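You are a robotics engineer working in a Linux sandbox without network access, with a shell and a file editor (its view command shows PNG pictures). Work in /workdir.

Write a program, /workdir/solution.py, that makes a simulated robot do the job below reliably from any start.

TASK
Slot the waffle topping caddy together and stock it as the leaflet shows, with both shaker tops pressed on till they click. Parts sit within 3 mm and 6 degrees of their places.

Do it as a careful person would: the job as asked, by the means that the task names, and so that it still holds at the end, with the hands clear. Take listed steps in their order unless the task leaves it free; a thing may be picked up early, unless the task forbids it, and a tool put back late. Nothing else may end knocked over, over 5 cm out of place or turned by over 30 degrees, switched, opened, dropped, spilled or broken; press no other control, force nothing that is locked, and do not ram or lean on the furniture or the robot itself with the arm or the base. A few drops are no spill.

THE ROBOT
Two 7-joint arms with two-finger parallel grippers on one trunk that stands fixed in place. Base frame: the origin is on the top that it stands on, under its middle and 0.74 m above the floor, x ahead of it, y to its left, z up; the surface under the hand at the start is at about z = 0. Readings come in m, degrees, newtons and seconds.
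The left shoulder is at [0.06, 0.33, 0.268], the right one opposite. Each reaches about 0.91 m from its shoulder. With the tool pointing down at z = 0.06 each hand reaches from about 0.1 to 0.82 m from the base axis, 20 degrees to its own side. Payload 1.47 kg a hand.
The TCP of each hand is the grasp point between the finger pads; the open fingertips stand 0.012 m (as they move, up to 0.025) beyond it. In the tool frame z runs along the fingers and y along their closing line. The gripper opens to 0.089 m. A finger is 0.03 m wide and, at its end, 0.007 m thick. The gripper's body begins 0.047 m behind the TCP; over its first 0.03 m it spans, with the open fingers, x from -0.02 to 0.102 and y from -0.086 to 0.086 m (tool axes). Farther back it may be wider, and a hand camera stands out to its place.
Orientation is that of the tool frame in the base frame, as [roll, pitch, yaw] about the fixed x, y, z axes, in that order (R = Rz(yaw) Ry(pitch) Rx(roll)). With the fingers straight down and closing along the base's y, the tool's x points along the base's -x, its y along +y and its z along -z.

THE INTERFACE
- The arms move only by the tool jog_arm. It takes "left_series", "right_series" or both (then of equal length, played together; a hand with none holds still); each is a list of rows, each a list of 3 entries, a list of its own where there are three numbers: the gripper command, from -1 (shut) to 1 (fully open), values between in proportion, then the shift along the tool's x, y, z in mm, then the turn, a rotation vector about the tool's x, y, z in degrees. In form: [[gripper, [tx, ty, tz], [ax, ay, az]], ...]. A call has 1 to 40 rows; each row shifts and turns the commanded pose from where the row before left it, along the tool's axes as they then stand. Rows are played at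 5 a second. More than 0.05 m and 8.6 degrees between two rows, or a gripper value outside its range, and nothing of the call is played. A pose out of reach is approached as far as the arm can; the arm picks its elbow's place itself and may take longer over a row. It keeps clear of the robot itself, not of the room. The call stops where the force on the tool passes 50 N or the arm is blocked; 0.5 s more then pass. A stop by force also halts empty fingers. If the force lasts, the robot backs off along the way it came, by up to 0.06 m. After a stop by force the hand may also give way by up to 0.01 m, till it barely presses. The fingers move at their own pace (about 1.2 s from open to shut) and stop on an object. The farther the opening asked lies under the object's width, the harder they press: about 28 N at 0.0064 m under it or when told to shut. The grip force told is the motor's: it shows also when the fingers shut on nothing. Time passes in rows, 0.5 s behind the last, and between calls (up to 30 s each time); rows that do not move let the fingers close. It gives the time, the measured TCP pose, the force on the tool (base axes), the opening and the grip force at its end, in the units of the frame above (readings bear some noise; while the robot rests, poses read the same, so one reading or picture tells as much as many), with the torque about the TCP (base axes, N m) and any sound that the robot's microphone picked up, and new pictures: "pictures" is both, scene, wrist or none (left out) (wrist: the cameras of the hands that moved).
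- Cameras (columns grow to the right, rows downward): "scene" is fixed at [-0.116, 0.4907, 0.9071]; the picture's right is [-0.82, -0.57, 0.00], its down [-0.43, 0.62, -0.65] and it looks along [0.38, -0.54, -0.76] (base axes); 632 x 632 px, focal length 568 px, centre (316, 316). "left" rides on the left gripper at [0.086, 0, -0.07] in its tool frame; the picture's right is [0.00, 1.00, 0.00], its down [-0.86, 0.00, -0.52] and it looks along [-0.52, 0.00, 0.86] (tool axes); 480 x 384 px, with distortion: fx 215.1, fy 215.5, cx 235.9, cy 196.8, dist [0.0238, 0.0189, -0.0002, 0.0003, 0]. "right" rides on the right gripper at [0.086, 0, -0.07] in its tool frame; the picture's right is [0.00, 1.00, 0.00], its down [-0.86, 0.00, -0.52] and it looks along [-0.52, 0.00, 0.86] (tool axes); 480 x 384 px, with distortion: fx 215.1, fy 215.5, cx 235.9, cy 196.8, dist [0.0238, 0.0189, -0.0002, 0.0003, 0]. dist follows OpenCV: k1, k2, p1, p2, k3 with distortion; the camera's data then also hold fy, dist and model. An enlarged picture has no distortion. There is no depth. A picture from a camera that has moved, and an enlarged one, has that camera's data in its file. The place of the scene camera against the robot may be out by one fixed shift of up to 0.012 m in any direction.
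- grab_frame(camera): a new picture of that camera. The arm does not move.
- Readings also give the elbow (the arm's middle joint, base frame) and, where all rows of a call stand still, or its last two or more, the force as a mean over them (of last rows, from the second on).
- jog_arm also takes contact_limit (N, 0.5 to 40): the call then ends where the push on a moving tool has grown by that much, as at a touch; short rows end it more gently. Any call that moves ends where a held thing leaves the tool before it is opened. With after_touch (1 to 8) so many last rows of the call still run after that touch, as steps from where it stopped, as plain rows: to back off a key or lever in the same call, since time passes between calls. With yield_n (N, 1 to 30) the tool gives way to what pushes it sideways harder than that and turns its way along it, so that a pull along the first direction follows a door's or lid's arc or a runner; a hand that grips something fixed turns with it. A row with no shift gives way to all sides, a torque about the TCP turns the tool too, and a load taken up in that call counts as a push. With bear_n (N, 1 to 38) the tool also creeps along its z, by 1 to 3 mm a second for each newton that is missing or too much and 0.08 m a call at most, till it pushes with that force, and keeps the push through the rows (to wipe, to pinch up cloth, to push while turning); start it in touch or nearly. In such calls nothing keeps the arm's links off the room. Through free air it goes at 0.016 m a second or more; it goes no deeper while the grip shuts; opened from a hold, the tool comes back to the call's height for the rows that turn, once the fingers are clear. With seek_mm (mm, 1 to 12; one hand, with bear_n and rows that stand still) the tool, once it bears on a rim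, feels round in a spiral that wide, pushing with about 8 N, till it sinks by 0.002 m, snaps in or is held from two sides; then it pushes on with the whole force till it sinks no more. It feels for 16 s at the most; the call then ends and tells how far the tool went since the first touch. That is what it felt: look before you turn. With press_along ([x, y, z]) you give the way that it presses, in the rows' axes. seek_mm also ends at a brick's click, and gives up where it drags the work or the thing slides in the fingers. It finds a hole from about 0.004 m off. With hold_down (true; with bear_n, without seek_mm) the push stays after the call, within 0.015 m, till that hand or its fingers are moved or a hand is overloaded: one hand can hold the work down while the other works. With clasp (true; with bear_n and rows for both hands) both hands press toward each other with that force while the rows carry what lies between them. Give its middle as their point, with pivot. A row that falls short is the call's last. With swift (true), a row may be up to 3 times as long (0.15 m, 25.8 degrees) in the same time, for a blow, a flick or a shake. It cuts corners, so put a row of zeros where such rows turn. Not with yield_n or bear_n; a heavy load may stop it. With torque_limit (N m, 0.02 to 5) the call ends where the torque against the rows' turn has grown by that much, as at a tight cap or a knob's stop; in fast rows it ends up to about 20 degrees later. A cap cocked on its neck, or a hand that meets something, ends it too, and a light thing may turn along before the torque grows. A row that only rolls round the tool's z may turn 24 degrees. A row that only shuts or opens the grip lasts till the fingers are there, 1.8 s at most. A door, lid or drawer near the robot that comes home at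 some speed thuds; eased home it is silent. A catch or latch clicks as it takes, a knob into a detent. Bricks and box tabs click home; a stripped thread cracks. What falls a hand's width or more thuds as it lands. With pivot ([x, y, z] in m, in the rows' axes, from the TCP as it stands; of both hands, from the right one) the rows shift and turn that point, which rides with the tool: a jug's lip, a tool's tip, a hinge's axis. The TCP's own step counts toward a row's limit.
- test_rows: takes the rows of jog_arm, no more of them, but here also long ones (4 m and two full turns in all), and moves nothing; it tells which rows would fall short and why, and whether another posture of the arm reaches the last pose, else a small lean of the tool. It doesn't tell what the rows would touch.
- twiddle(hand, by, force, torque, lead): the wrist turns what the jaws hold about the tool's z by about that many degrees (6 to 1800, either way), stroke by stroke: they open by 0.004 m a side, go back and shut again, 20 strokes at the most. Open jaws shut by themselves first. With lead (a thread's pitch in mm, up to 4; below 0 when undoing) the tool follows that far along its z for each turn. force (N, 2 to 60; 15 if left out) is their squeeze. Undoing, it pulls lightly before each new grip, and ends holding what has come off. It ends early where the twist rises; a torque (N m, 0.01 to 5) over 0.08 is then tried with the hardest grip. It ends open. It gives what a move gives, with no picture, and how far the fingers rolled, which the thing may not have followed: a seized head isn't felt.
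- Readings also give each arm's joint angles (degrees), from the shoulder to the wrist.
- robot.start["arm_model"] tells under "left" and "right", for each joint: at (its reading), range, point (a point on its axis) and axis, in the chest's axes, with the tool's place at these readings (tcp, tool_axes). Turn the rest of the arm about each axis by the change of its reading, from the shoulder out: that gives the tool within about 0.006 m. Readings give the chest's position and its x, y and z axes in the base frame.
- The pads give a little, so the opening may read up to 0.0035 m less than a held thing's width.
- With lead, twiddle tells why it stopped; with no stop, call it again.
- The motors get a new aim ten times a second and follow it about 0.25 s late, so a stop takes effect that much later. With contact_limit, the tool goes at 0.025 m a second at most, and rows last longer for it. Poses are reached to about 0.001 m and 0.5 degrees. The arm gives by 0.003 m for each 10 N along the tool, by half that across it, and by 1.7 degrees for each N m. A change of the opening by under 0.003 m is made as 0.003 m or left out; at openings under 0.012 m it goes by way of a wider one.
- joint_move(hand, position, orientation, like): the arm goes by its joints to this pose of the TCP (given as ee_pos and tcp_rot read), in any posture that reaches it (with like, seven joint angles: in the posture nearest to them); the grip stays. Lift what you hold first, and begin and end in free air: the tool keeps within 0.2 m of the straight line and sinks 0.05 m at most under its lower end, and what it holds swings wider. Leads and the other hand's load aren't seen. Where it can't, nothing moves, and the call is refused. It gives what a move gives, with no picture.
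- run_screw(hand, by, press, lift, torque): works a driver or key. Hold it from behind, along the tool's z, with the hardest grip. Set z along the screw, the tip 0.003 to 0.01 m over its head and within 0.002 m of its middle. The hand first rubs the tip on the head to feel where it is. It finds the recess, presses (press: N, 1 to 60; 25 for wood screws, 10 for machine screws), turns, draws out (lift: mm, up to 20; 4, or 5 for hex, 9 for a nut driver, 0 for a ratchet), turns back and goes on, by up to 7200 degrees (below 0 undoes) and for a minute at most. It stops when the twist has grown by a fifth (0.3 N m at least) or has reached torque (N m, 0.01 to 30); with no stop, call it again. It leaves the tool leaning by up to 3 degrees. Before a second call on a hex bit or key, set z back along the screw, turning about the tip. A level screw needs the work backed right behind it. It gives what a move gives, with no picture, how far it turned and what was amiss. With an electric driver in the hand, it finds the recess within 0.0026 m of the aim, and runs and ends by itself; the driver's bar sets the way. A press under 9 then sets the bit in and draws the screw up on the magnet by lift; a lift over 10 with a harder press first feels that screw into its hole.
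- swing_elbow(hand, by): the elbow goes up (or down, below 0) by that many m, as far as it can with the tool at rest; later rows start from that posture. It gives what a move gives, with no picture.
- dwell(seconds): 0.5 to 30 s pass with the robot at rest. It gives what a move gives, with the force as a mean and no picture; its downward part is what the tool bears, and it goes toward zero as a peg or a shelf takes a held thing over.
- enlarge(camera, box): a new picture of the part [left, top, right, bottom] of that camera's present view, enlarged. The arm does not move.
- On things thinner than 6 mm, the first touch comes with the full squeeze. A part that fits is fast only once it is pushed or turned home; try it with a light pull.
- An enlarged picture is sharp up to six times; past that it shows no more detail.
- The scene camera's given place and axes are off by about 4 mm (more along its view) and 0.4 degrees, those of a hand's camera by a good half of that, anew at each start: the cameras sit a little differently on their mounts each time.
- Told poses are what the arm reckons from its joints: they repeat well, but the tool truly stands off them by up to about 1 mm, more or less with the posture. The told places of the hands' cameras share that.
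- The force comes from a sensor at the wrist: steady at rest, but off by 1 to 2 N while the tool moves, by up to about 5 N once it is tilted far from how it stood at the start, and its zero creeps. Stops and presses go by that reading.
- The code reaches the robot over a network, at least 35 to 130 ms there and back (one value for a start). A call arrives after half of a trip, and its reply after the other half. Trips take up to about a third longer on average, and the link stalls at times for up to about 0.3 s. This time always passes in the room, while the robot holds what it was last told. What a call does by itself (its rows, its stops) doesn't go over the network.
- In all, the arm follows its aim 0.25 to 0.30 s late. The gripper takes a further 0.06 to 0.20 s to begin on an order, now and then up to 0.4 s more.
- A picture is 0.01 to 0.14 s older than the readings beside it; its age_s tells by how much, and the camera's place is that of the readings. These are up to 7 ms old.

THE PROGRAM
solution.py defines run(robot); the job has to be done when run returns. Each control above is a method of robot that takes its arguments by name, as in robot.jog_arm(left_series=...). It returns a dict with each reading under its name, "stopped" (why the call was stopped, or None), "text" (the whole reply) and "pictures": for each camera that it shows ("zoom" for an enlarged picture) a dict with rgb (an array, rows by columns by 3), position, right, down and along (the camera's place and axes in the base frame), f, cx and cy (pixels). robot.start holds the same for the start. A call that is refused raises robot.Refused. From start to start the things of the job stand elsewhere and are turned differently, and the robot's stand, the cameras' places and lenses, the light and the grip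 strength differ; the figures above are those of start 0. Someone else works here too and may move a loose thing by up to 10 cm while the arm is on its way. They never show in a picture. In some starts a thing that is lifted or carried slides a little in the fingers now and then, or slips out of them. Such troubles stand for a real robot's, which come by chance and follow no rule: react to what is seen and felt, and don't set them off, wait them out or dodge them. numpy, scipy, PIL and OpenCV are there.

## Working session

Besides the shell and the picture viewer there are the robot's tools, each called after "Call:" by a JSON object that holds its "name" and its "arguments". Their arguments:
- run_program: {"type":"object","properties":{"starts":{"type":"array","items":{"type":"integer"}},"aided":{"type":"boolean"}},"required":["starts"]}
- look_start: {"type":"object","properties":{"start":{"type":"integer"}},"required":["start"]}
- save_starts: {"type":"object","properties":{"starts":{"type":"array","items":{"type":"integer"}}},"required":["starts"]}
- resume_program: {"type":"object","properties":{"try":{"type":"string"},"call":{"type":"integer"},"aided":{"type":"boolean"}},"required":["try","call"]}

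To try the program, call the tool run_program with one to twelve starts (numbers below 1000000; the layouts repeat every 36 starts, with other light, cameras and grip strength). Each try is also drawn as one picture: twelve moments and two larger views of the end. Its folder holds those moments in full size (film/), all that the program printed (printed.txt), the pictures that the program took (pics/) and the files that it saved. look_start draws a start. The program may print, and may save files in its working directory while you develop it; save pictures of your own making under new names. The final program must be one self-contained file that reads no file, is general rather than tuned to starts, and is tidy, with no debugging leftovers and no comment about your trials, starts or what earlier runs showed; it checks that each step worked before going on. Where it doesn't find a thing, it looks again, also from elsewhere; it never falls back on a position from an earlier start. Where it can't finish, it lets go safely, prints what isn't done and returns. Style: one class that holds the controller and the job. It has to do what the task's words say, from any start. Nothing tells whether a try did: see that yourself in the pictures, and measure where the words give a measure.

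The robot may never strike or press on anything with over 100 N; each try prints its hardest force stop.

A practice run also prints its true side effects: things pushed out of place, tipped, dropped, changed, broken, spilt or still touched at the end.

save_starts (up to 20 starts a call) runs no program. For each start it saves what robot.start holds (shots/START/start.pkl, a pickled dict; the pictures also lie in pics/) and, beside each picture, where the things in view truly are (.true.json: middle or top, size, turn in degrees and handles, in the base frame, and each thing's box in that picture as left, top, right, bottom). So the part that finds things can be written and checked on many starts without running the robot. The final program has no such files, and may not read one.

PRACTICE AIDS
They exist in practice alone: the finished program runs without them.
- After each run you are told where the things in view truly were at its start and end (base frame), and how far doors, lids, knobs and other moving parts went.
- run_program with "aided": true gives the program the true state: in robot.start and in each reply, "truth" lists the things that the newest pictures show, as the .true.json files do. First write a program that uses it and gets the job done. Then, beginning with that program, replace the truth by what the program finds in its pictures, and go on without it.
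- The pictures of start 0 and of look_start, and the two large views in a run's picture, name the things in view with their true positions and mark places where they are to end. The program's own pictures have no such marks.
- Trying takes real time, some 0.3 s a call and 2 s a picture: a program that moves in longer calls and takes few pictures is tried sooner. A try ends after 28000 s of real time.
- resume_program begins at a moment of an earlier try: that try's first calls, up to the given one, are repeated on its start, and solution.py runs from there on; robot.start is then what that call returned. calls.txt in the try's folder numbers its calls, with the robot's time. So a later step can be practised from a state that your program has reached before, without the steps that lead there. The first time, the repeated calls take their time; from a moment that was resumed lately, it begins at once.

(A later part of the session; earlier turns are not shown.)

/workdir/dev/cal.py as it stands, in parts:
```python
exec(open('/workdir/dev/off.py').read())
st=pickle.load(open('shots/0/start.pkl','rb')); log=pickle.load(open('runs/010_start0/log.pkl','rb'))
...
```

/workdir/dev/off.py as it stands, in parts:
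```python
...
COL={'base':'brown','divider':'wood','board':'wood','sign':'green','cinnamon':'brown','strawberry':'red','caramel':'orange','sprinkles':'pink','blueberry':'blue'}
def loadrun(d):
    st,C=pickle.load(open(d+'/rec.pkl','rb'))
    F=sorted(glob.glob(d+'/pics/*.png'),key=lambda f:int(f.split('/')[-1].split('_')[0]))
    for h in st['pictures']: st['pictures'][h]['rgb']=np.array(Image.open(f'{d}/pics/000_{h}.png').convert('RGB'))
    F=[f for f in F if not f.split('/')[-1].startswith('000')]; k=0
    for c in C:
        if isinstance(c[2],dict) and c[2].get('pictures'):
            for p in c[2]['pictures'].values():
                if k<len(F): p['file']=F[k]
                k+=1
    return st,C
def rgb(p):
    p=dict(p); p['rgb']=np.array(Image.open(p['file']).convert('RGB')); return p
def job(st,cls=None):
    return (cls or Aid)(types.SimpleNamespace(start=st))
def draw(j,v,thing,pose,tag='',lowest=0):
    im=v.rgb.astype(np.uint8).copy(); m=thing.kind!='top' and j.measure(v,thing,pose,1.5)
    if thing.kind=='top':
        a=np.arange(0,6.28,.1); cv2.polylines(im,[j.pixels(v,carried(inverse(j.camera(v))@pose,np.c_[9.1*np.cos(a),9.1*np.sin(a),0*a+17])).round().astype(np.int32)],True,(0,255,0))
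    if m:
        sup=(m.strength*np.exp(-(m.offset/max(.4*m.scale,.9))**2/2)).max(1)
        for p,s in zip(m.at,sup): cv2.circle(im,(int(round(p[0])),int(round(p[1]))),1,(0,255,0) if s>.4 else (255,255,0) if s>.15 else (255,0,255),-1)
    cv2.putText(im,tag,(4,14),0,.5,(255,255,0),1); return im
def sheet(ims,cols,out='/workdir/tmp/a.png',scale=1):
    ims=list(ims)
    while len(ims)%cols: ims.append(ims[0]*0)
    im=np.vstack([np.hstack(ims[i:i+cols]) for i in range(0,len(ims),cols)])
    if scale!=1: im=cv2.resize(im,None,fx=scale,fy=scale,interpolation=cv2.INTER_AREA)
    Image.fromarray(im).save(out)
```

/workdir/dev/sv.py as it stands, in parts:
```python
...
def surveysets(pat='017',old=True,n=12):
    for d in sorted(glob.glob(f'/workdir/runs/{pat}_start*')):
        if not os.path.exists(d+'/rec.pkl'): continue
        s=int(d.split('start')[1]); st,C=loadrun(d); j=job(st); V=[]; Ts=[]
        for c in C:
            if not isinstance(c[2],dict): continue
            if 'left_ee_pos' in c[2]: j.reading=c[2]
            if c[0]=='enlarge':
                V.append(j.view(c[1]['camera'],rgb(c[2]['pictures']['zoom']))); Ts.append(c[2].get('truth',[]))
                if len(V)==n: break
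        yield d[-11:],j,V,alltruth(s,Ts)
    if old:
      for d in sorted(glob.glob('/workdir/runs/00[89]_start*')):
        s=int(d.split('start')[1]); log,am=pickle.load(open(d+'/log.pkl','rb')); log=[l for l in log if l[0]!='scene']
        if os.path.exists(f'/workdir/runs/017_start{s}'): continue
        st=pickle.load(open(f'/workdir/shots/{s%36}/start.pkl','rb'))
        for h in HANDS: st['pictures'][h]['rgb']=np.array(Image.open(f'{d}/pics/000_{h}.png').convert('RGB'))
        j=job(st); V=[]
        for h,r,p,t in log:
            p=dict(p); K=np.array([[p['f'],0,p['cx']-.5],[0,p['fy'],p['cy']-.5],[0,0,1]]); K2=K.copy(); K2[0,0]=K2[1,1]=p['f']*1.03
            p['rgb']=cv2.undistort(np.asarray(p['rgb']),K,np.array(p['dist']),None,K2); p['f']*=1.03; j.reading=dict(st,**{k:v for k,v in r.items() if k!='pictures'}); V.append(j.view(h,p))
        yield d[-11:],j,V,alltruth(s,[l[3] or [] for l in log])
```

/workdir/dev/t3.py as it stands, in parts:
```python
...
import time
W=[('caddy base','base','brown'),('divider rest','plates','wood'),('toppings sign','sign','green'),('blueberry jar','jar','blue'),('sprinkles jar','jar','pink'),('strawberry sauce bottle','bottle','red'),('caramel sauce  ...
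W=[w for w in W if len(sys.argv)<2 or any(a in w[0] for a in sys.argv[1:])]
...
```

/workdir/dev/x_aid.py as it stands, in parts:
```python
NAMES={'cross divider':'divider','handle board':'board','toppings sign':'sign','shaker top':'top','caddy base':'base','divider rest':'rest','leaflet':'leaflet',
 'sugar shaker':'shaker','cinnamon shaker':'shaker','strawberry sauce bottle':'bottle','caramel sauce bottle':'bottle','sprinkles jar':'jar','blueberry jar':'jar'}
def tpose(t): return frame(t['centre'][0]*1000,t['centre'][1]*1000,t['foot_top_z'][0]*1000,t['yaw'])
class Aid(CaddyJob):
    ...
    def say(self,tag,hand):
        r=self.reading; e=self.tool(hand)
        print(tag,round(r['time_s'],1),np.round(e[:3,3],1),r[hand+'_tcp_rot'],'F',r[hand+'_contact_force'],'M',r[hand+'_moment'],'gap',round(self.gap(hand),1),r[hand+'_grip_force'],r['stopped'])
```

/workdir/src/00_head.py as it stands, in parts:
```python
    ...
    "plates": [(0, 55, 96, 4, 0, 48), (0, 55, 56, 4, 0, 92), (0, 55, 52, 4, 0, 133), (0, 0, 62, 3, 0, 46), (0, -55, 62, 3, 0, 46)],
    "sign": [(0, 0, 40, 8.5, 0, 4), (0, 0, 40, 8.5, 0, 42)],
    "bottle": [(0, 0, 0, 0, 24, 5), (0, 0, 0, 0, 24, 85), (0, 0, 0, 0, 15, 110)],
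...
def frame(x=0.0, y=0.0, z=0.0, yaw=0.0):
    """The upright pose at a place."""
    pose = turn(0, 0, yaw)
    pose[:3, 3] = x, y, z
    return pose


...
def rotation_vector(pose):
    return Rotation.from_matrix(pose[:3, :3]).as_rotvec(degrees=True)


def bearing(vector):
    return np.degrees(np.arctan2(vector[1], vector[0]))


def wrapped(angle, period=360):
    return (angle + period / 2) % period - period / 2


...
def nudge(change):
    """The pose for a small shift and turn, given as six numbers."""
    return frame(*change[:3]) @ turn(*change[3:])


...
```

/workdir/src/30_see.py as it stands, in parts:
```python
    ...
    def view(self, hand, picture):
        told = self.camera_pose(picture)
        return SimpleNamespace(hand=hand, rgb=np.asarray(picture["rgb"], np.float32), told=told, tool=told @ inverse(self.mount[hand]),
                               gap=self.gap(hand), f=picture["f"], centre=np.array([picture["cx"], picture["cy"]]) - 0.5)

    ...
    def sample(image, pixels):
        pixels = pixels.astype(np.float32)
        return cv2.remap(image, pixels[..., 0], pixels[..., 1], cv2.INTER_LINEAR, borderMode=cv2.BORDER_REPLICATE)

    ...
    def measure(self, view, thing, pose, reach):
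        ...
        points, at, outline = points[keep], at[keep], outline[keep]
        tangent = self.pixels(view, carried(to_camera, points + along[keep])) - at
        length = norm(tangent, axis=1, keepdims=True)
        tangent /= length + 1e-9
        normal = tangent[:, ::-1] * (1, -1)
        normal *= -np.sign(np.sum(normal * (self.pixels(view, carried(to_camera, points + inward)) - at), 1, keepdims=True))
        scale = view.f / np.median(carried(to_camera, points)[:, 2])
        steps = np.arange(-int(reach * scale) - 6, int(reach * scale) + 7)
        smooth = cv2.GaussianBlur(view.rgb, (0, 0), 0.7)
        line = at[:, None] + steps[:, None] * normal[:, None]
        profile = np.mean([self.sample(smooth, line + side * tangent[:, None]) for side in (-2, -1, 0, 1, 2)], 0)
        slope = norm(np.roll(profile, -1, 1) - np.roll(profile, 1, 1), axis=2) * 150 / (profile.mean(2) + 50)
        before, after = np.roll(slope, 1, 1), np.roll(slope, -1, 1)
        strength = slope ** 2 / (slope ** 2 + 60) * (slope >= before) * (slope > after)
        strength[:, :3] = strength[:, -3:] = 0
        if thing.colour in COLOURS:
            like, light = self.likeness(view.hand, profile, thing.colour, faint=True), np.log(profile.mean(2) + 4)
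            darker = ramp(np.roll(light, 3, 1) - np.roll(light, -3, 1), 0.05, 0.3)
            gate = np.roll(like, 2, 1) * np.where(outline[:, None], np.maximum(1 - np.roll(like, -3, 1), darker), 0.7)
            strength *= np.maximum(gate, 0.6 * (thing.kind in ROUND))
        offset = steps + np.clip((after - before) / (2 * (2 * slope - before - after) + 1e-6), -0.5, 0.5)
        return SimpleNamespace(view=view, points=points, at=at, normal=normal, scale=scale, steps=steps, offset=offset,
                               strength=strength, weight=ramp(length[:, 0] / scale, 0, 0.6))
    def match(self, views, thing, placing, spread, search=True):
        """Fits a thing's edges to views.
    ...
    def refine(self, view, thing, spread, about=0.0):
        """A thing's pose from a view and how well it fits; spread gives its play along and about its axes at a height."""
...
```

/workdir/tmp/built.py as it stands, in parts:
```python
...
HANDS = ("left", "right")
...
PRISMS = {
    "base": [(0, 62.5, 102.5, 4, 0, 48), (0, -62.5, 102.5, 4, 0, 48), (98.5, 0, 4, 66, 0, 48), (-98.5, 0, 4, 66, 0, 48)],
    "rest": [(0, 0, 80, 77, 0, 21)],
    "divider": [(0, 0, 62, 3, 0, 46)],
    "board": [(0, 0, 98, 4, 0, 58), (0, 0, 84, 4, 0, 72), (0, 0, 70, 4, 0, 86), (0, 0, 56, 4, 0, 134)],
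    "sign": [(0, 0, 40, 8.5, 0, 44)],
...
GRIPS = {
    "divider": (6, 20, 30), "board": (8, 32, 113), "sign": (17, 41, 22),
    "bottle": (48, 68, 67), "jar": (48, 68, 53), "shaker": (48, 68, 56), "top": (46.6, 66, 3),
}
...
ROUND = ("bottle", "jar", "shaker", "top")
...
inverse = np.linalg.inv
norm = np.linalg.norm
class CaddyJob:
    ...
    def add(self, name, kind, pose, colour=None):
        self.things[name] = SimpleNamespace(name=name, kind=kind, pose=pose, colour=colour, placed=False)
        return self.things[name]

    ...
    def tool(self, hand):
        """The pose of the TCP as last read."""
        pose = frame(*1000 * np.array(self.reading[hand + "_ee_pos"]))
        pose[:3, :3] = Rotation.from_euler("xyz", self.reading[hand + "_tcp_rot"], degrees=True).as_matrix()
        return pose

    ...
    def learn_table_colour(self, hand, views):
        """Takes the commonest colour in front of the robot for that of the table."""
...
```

View /workdir/tmp/a.png

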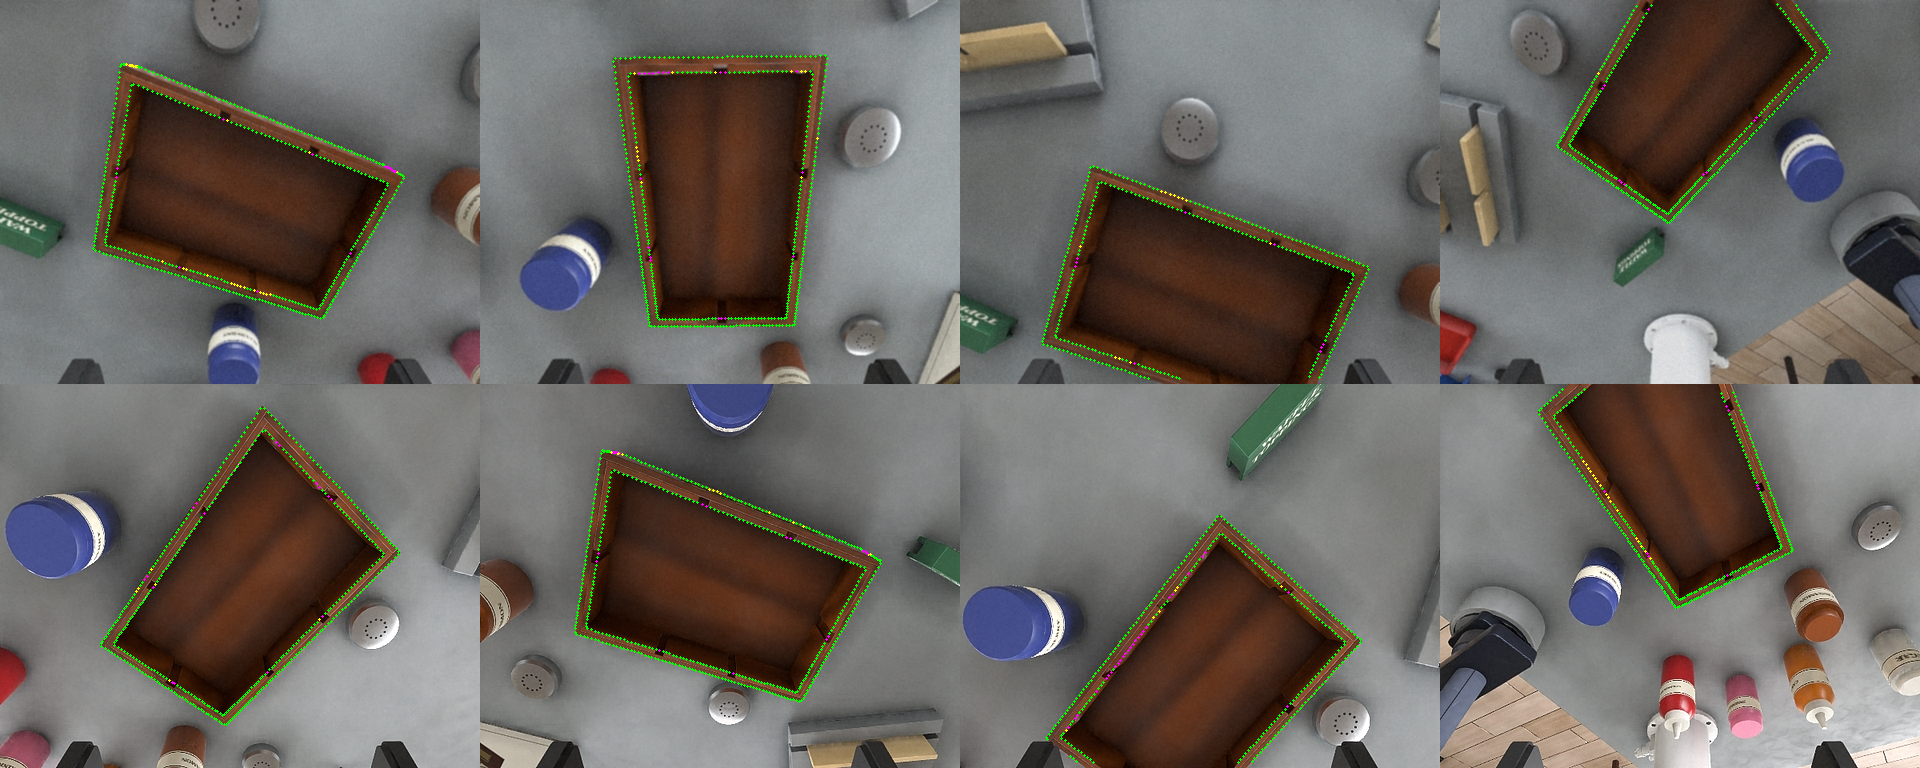

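```bash
cd /workdir; cat > dev/t4.py <<'EOF'
exec(open('/workdir/dev/off.py').read())
rng=np.random.default_rng(0); R={}; IM={}
def colour(n): return next((c for k,c in list(COL.items())+[('sugar','white'),('top','table')] if k in n),None)
def scene(j,T):
    j.things={}
    for k,t in enumerate(T): j.add('rest' if t['name']=='divider rest' else f"{t['name']} {k}",NAMES[t['name']],tpose(t),colour(t['name'].replace('toppings','')))
for d in sorted(glob.glob('/workdir/runs/017_start*')):
    st,C=loadrun(d); j=job(st); V=[]; W=[]
    for i,c in enumerate(C):
        if not isinstance(c[2],dict): continue
        if 'left_ee_pos' in c[2]: j.reading=c[2]
        if c[0]!='enlarge': continue
        h=c[1]['camera']
        if len(V)<12: V.append(j.view(h,rgb(c[2]['pictures']['zoom']))); V[-1].T=[t for t in c[2]['truth'] if t['name'] in NAMES]; continue
        if not(i+1<len(C) and C[i+1][0]=='enlarge' and C[i+1][1]['box']==[0,0,480,384]) or (C[i-1][0]=='enlarge' and C[i+1][0]=='enlarge' and i+2<len(C) and C[i+2][0]=='enlarge'): continue
        v=j.view(h,rgb(c[2]['pictures']['zoom'])); v.T=[t for t in C[i+1][2]['truth'] if t['name'] in NAMES]; v.held=j.reading[h+'_grip_force']>5; v.full=j.view(h,rgb(C[i+1][2]['pictures']['zoom'])); W.append(v)
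    for h in HANDS:
        j.learn_table_colour(h,[v for v in V if v.hand==h])
        B=[v for v in V+W[:8] if v.hand==h and getattr(v,'held',True) and any(t['name']=='caddy base' for t in v.T)]
        if not B: continue
        scene(j,[t for t in B[0].T if t['name']=='caddy base']); base=list(j.things.values())[0]
        for it in range(3):
            e0=j.mount_error[h]; pl=lambda x:(base.pose@frame(x[0],x[1],0,x[2]),e0@nudge(x[3:]))
            x,q=j.match(B,base,pl,(.3,.3,.4,3,3,3,.4,.4,.4),search=False); base.pose,j.mount_error[h]=pl(x)
    for v in W:
        h=v.hand; scene(j,v.T); S=[t for t in j.things.values() if t.kind not in('rest','leaflet')]
        if not S: continue
        near=min(S,key=lambda t:norm(t.pose[:3,3]+(0,0,PRISMS[t.kind][-1][-1]*.7)-v.tool[:3,3]+(0,0,0 if v.held else 40)) if t.kind!='base' else 999)
        jobs=[(near,near.name[:-2].strip()[:9],v,(10,10,0,0,0,0 if near.kind in ROUND else 4),5)]
        if v.held:
            if near.kind in ROUND: near.pose=frame(*near.pose[:3,3],bearing(v.tool[:,0]))
            jobs=[(t,'base+'+near.kind,v,(4,4,0,0,0,1.5),2) for t in S if t.kind=='base']+[(near,'held '+near.kind,v.full,(5,1,6,0,3,0 if near.kind in ROUND else .5),0)]
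        for th,key,w,spread,amp in jobs:
            true=th.pose; rnd=th.kind in ROUND
            th.pose=true@frame(*rng.uniform(-amp,amp,2),0,0 if rnd else rng.uniform(-amp,amp)*.4) if amp else true@frame(rng.uniform(-2,2),0,rng.uniform(-3,3))
            p,q=j.refine(w,th,spread,0 if amp else GRIPS[th.kind][2]); th.pose=true
            e=(p[:3,3]-true[:3,3])@v.tool[:3,:3]
            R.setdefault(key,[]).append((e[0],e[1],e[2],rotation_vector(inverse(true)@p)[1],wrapped(bearing(p[:,0])-bearing(true[:,0])),q))
            IM.setdefault(key,[]).append((q,draw(j,w,th,p,f'{d[-2:]} {key} {q:.2f}')))
for k,r in R.items(): r=np.array(r); print(f'{k:13}',len(r),'med',np.median(r,0),'mad',1.5*np.median(abs(r-np.median(r,0)),0)[:5],'max',abs(r[:,:5]).max(0),'q',np.sort(r[:,5])[:3])
K=[k for k in IM if len(sys.argv)<2 or any(a in k for a in sys.argv[1:])]
sheet([cv2.resize(sorted(IM[k],key=lambda a:a[0])[i][1],(480,384)) for k in K for i in((0,) if len(K)>6 else (0,len(IM[k])//2))],4,scale=.8 if len(K)>12 else 1)
EOF
python dev/t4.py held
```

```text
cross div     7 med [-0.71 -0.02  0.    0.    0.14  0.88] mad [0.4  0.58 0.   0.   0.35] max [1.39 0.92 0.25 0.   0.37] q [0.84 0.88 0.88]
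base+divider  14 med [-0.52  0.15  0.    0.    0.09  0.83] mad [0.41 0.34 0.   0.   0.13] max [1.13 0.58 0.08 0.   0.46] q [0.77 0.78 0.79]
held divider  14 med [ 0.09  0.04 -4.66  0.07  0.08  0.93] mad [0.58 0.35 0.9  0.57 0.07] max [1.51 0.94 5.94 1.19 0.2 ] q [0.84 0.87 0.9 ]
handle bo     14 med [-3.97  0.64  0.    0.    0.07  0.82] mad [5.54 1.46 0.01 0.   0.26] max [14.09  3.99  0.07  0.    0.43] q [0.59 0.65 0.7 ]
base+board    7 med [ 0.08  0.3  -0.    0.   -0.06  0.82] mad [0.22 0.69 0.   0.   0.12] max [0.57 0.98 0.   0.   0.25] q [0.77 0.8  0.81]
held board    7 med [-1.05  0.21 -5.15 -0.7  -0.02  0.83] mad [0.92 0.2  1.5  0.66 0.36] max [2.04 1.26 7.38 2.12 0.4 ] q [0.68 0.75 0.77]
blueberry     7 med [-0.22  0.07  0.    0.    0.    0.48] mad [0.58 0.73 0.   0.   0.  ] max [1.15 1.13 0.12 0.   0.  ] q [0.45 0.46 0.48]
base+jar      13 med [0.22 0.03 0.   0.   0.   0.88] mad [0.41 0.42 0.   0.   0.08] max [1.92 1.19 0.13 0.   0.53] q [0.76 0.77 0.8 ]
held jar      13 med [-1.09 -0.08 -0.5   0.86  0.    0.51] mad [1.56 0.51 0.28 0.19 0.  ] max [2.39 1.13 2.08 1.13 0.  ] q [0.46 0.47 0.47]
strawberr     7 med [-0.03  0.41 -0.    0.    0.    0.46] mad [0.58 0.43 0.   0.   0.  ] max [1.23 1.25 0.   0.   0.  ] q [0.46 0.46 0.46]
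base+bottle   13 med [-0.17 -0.02  0.    0.   -0.    0.85] mad [0.65 0.58 0.   0.   0.09] max [1.16 1.46 0.01 0.   0.52] q [0.73 0.8  0.82]
held bottle   13 med [-1.67 -0.04  0.74  0.74  0.    0.58] mad [1.18 0.54 0.58 0.21 0.  ] max [3.19 1.65 1.68 0.9  0.  ] q [0.49 0.55 0.57]
caramel s     7 med [-0.22  0.24  0.    0.    0.    0.44] mad [0.47 0.7  0.   0.   0.  ] max [1.19 1.27 0.   0.   0.  ] q [0.41 0.42 0.44]
sprinkles     8 med [-1.47  0.23  0.    0.    0.    0.46] mad [0.4  0.64 0.   0.   0.  ] max [6.13 9.44 0.05 0.   0.  ] q [0.44 0.45 0.45]
sugar sha     6 med [-0.64  0.4   0.    0.    0.    0.66] mad [1.16 0.7  0.01 0.   0.  ] max [2.06 1.52 0.25 0.   0.  ] q [0.65 0.66 0.66]
base+shaker   10 med [ 0.27  0.07  0.    0.   -0.01  0.82] mad [0.33 0.27 0.   0.   0.25] max [2.13 0.59 0.38 0.   0.54] q [0.73 0.76 0.79]
held shaker   10 med [-0.51  0.05  0.6  -0.24  0.    0.52] mad [0.58 0.67 0.95 0.46 0.  ] max [3.17 1.17 1.86 0.89 0.  ] q [0.44 0.45 0.47]
cinnamon      5 med [-0.75  0.62  0.11  0.    0.    0.49] mad [0.79 0.27 0.17 0.   0.  ] max [2.11 1.04 1.21 0.   0.  ] q [0.44 0.48 0.49]
shaker to     9 med [-0.92  0.12 -0.    0.    0.    1.  ] mad [1.18 0.83 0.01 0.   0.  ] max [3.82 1.94 0.47 0.   0.  ] q [1. 1. 1.]
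base+top      9 med [ 0.3  -0.09 -0.    0.   -0.1   0.81] mad [0.58 0.58 0.   0.   0.22] max [1.92 2.06 0.69 0.   0.47] q [0.67 0.7  0.74]
held top      9 med [-0.3  -0.56  0.43 -0.2   0.    1.  ] mad [0.86 0.96 0.84 0.23 0.  ] max [1.96 1.21 3.26 0.5  0.  ] q [0.92 1.   1.  ]
toppings      4 med [0.19 0.49 0.13 0.   0.04 0.72] mad [0.93 0.84 0.19 0.   0.36] max [0.93 1.39 0.34 0.   0.71] q [0.55 0.71 0.72]
base+sign     4 med [-0.15  0.26  0.14  0.   -0.15  0.69] mad [0.49 0.74 0.21 0.   0.07] max [1.32 1.16 0.48 0.   0.35] q [0.62 0.68 0.69]
held sign     4 med [-1.18  0.26 -0.57 -0.37 -0.04  0.68] mad [0.75 0.76 2.8  0.88 0.1 ] max [2.01 1.47 3.01 1.18 0.14] q [0.52 0.64 0.72]
```

View /workdir/tmp/a.png

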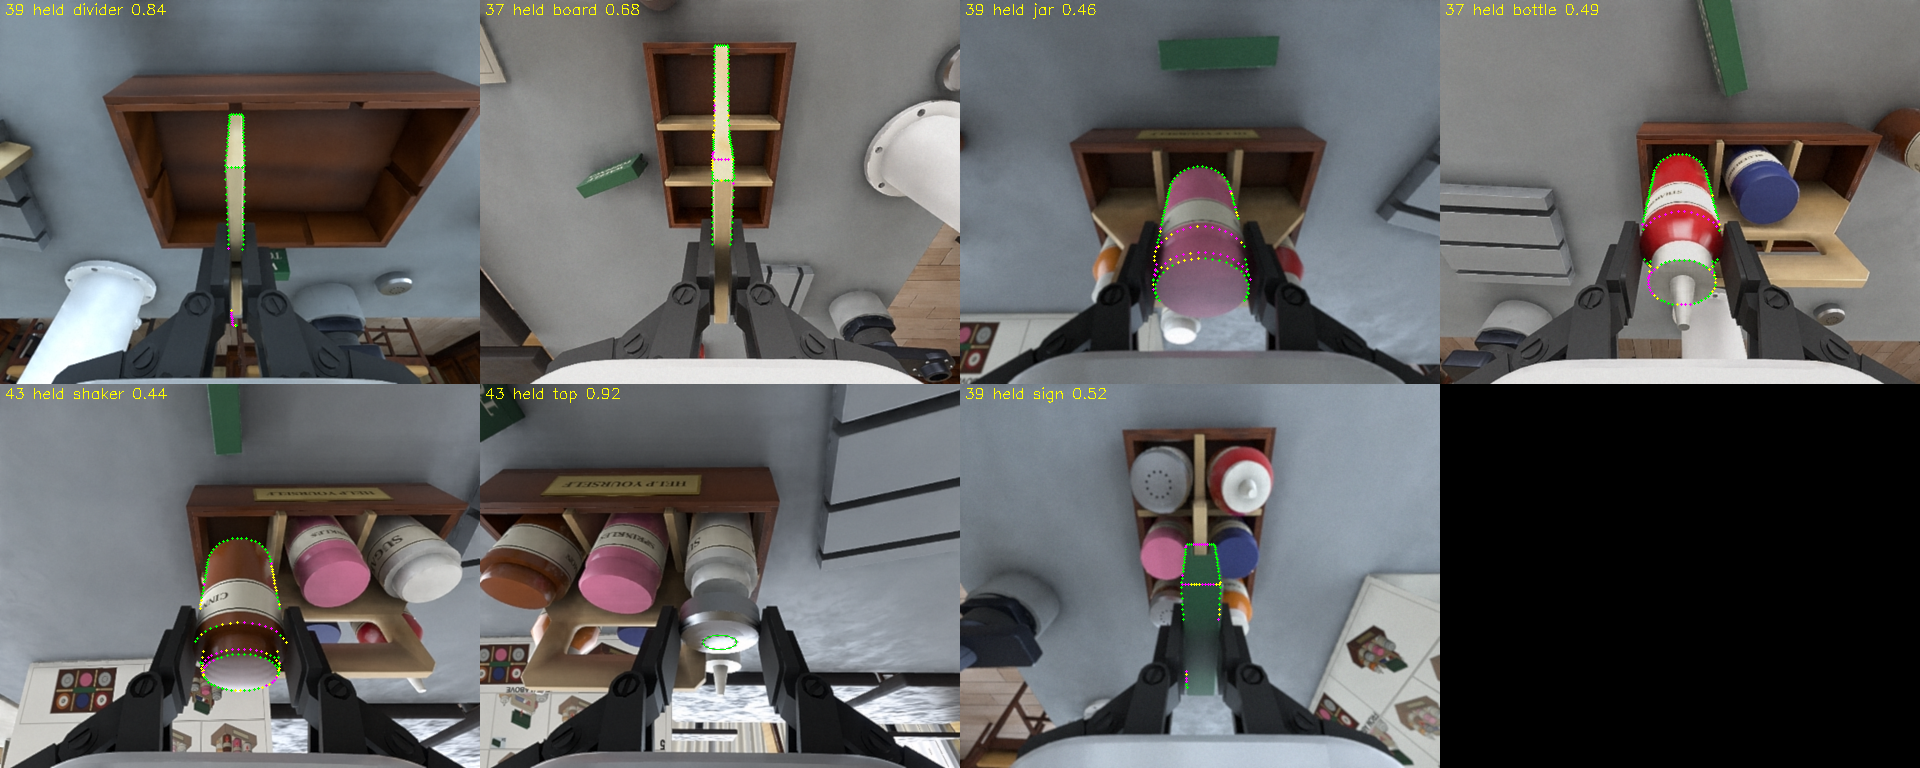

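```bash
cd /workdir; python - <<'EOF'
p='/workdir/src/30_see.py'; s=open(p).read()
old=s[s.index("        smooth = cv2.GaussianBlur(view.rgb"):s.index("        strength[:, :3]")]
new='''        smooth = cv2.GaussianBlur(view.rgb ** 2, (0, 0), 0.7)
        line = at[:, None] + steps[:, None] * normal[:, None]
        linear = np.mean([self.sample(smooth, line + side * tangent[:, None]) for side in (-2, -1, 0, 1, 2)], 0)
        profile = np.sqrt(linear)
        slope = norm(np.roll(linear, -1, 1) - np.roll(linear, 1, 1), axis=2)
        before, after = np.roll(slope, 1, 1), np.roll(slope, -1, 1)
        contrast = 75 * slope / ((profile.mean(2) + 5) * (profile.mean(2) + 50))
        strength = contrast ** 2 / (contrast ** 2 + 60) * (slope >= before) * (slope > after)
'''
s=s.replace(old,new); open(p,'w').write(s)
p='/workdir/src/00_head.py'; s=open(p).read()
s=s.replace('''    "sign": [(0, 0, 40, 8.5, 0, 4)''','''    "board": [(0, 0, 96, 4, 0, 48), (0, 0, 56, 4, 0, 92), (0, 0, 52, 4, 0, 133)],
    "divider": [(0, 0, 62, 3, 0, 26), (0, 0, 62, 3, 0, 46)],
    "sign": [(0, 0, 40, 8.5, 0, 4)''')
open(p,'w').write(s)
EOF
python dev/t4.py held | grep -E "held|cross|base.div"; python dev/cal.py; sed -i "s/W=\[('caddy base'/W=[('handle board','board','wood'),('cross divider','divider','wood'),('caddy base'/" dev/t3.py; python dev/t3.py handle cross
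```

```text
cross div     7 med [-0.94 -0.   -0.    0.    0.13  0.87] mad [0.4  0.47 0.   0.   0.33] max [1.8  0.96 0.32 0.   0.4 ] q [0.83 0.84 0.85]
base+divider  14 med [-0.6   0.11  0.    0.    0.07  0.8 ] mad [0.38 0.42 0.   0.   0.19] max [1.11 0.58 0.11 0.   0.48] q [0.75 0.75 0.76]
held divider  14 med [-1.48  0.01 -0.06  0.14  0.09  0.94] mad [0.85 0.29 0.42 0.41 0.12] max [2.36 0.83 1.19 0.74 0.3 ] q [0.89 0.92 0.93]
held board    7 med [-0.61  0.17  0.14  0.07 -0.02  0.9 ] mad [0.66 0.1  0.61 0.26 0.27] max [1.07 1.29 1.28 0.67 0.37] q [0.69 0.73 0.86]
held jar      13 med [-2.11 -0.11  0.26  1.    0.    0.49] mad [1.11 0.5  0.71 0.56 0.  ] max [3.25 1.23 4.25 1.97 0.  ] q [0.44 0.45 0.47]
held bottle   13 med [-3.41 -0.03  1.98  0.5   0.    0.55] mad [0.94 0.69 0.58 0.36 0.  ] max [4.48 0.74 4.92 1.06 0.  ] q [0.48 0.52 0.52]
held shaker   10 med [-1.59  0.02  1.71 -0.19  0.    0.56] mad [0.52 0.29 0.97 0.16 0.  ] max [3.29 0.93 4.19 0.9  0.  ] q [0.44 0.47 0.48]
held top      9 med [-1.04 -0.76  0.86 -0.24  0.    1.  ] mad [1.36 0.53 0.96 0.29 0.  ] max [2.22 1.5  3.92 0.5  0.  ] q [0.92 1.   1.  ]
held sign     4 med [-0.95 -0.09 -0.57 -0.75  0.03  0.7 ] mad [0.83 0.85 2.44 2.05 0.16] max [1.99 1.79 3.76 3.65 0.21] q [0.51 0.68 0.72]
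0 0 [289.19  13.69] -93.71 [-1.19 -0.24  0.9 ] [ 0.15 -0.25  0.16] 0.793 sd [0.2  0.1  0.06]
0.4 0 [289.22  13.62] -93.76 [-1.12  0.77  1.68] [ 0.37 -0.28  0.19] 0.754 sd [0.19 0.13 0.09]
-0.4 0 [289.1   13.75] -93.6 [-2.08 -0.74  0.19] [ 0.04 -0.08  0.1 ] 0.776 sd [0.17 0.09 0.03]
0 -1 [289.21  13.67] -93.74 [-1.02 -0.14  1.3 ] [ 0.22 -0.29  0.16] 0.773 sd [0.22 0.11 0.06]
0 0 [288.95  13.73] -93.43 [ 1.12 -0.02 -2.46] [ 0.22 -0.   -0.02] 0.826 sd [0.09 0.15 0.03]
0.4 0 [288.94  13.62] -93.52 [ 1.25  0.41 -1.63] [ 0.33 -0.05  0.05] 0.785 sd [0.1  0.13 0.04]
-0.4 0 [288.88  13.74] -93.52 [ 1.91 -0.85 -3.11] [ 0.04 -0.16  0.02] 0.813 sd [0.13 0.15 0.04]
0 -1 [288.95  13.73] -93.5 [ 1.48 -0.1  -2.05] [ 0.25 -0.08  0.01] 0.799 sd [0.08 0.16 0.03]
37 hand 0.66/4/-1 (0.41 cros) cros 0.84/1/-1 (0.61 hand) 2
39 hand 0.56/6/0 (0.24 shak) cros 0.77/6/0 (0.57 hand) 2
42 hand 0.68/4/-2 (0.34 cros) cros 0.88/1/2 (0.64 hand) 2
43 hand 0.74/5/1 (0.33 cros) cros 0.88/0/1 (0.69 hand) 2
46 hand 0.61/4/0 (0.40 cros) cros 0.90/2/0 (0.67 hand) 2
51 hand 0.65/2/-2 (0.28 hand) cros 0.74/6/-2 (0.74 hand) 2
58 hand 0.52/3/3 (0.30 topp) cros 0.85/1/-1 (0.66 hand) 2
70 hand 0.64/2/3 (0.31 hand) cros 0.82/2/-1 (0.65 hand) 2
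53 hand 0.69/1/0 (0.28 hand) cros 0.82/5/0 (0.68 hand) 2
38 hand 0.66/2/1 (0.27 suga) cros 0.83/1/1 (0.56 hand) 2
40 hand 0.74/2/-2 (0.32 hand) cros 0.87/4/-2 (0.70 hand) 2
47 hand 0.58/2/-3 (0.27 hand) cros 0.81/4/1 (0.60 hand) 2
57 hand 0.76/1/2 (0.34 cros) cros 0.89/6/2 (0.67 hand) 2
65 hand 0.59/3/-2 (0.27 thum) cros 0.79/1/-2 (0.63 hand) 2
```

```bash
cd /workdir; cat > dev/t6.py <<'EOF'
exec(open('/workdir/dev/off.py').read())
for d in ('39','46'):
    st,C=loadrun('/workdir/runs/017_start'+d); n=0
    for i,c in enumerate(C[:-1]):
        if c[0]=='enlarge' and C[i+1][0]=='enlarge' and c[1]['box']!=[0,0,480,384] and C[i+1][1]['box']==[0,0,480,384]:
            a,b=rgb(c[2]['pictures']['zoom']),rgb(C[i+1][2]['pictures']['zoom'])
            if a['f']<2*b['f']: continue
            K=lambda p:np.array([[p['f'],0,p['cx']-.5],[0,p['f'],p['cy']-.5],[0,0,1]]); R=lambda p:np.array([p[k] for k in('right','down','along')])
            H=K(b)@R(b)@R(a).T@inverse(K(a)); A=(a['rgb'].mean(2).astype(np.float32))**2; B=cv2.warpPerspective(b['rgb'].mean(2).astype(np.float32)**2,H,A.shape[::-1],flags=cv2.INTER_CUBIC|cv2.WARP_INVERSE_MAP)
            _,w=cv2.findTransformECC(cv2.GaussianBlur(A,(0,0),3)[20:-20,20:-20],cv2.GaussianBlur(B,(0,0),2)[20:-20,20:-20],np.eye(2,3,dtype=np.float32),cv2.MOTION_TRANSLATION)
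            print(d,c[1]['camera'],a['rgb'].shape,round(a['f']/b['f'],2),a['cx'],a['cy'],b['cx'],b['cy'],w[:,2],round(np.degrees(np.arccos(min(1,np.dot(a['along'],b['along'])))),1)); n+=1
            if n>4: break
EOF
python dev/t6.py
```

```text
39 left (384, 480, 3) 2.63 242.5 299.7 236.5 196.2 [0.87 0.55] 0.4
39 left (384, 480, 3) 2.65 250.5 211.7 236.5 196.2 [ 1.05 -0.08] 0.0
39 left (384, 480, 3) 2.52 232.1 219.6 236.5 196.2 [-0.04  0.15] 0.0
39 right (384, 480, 3) 2.51 234.6 218.2 236.5 196.2 [0.1  0.09] 0.0
39 right (384, 480, 3) 2.65 237.1 208.9 236.5 196.2 [0.46 0.68] 1.0
46 left (384, 480, 3) 2.61 243.7 297.9 236.5 196.2 [0.25 0.98] 0.0
46 right (384, 480, 3) 2.65 239.7 208.9 236.5 196.2 [ 0.16 -0.06] 0.0
46 right (384, 480, 3) 2.67 230.1 224.1 236.5 196.2 [0.13 0.2 ] 0.0
46 right (384, 480, 3) 2.51 234.5 220.9 236.5 196.2 [ 0.14 -0.01] 0.0
46 right (384, 480, 3) 2.83 225.2 211.6 236.5 196.2 [-0.07 -0.04] 0.4
```

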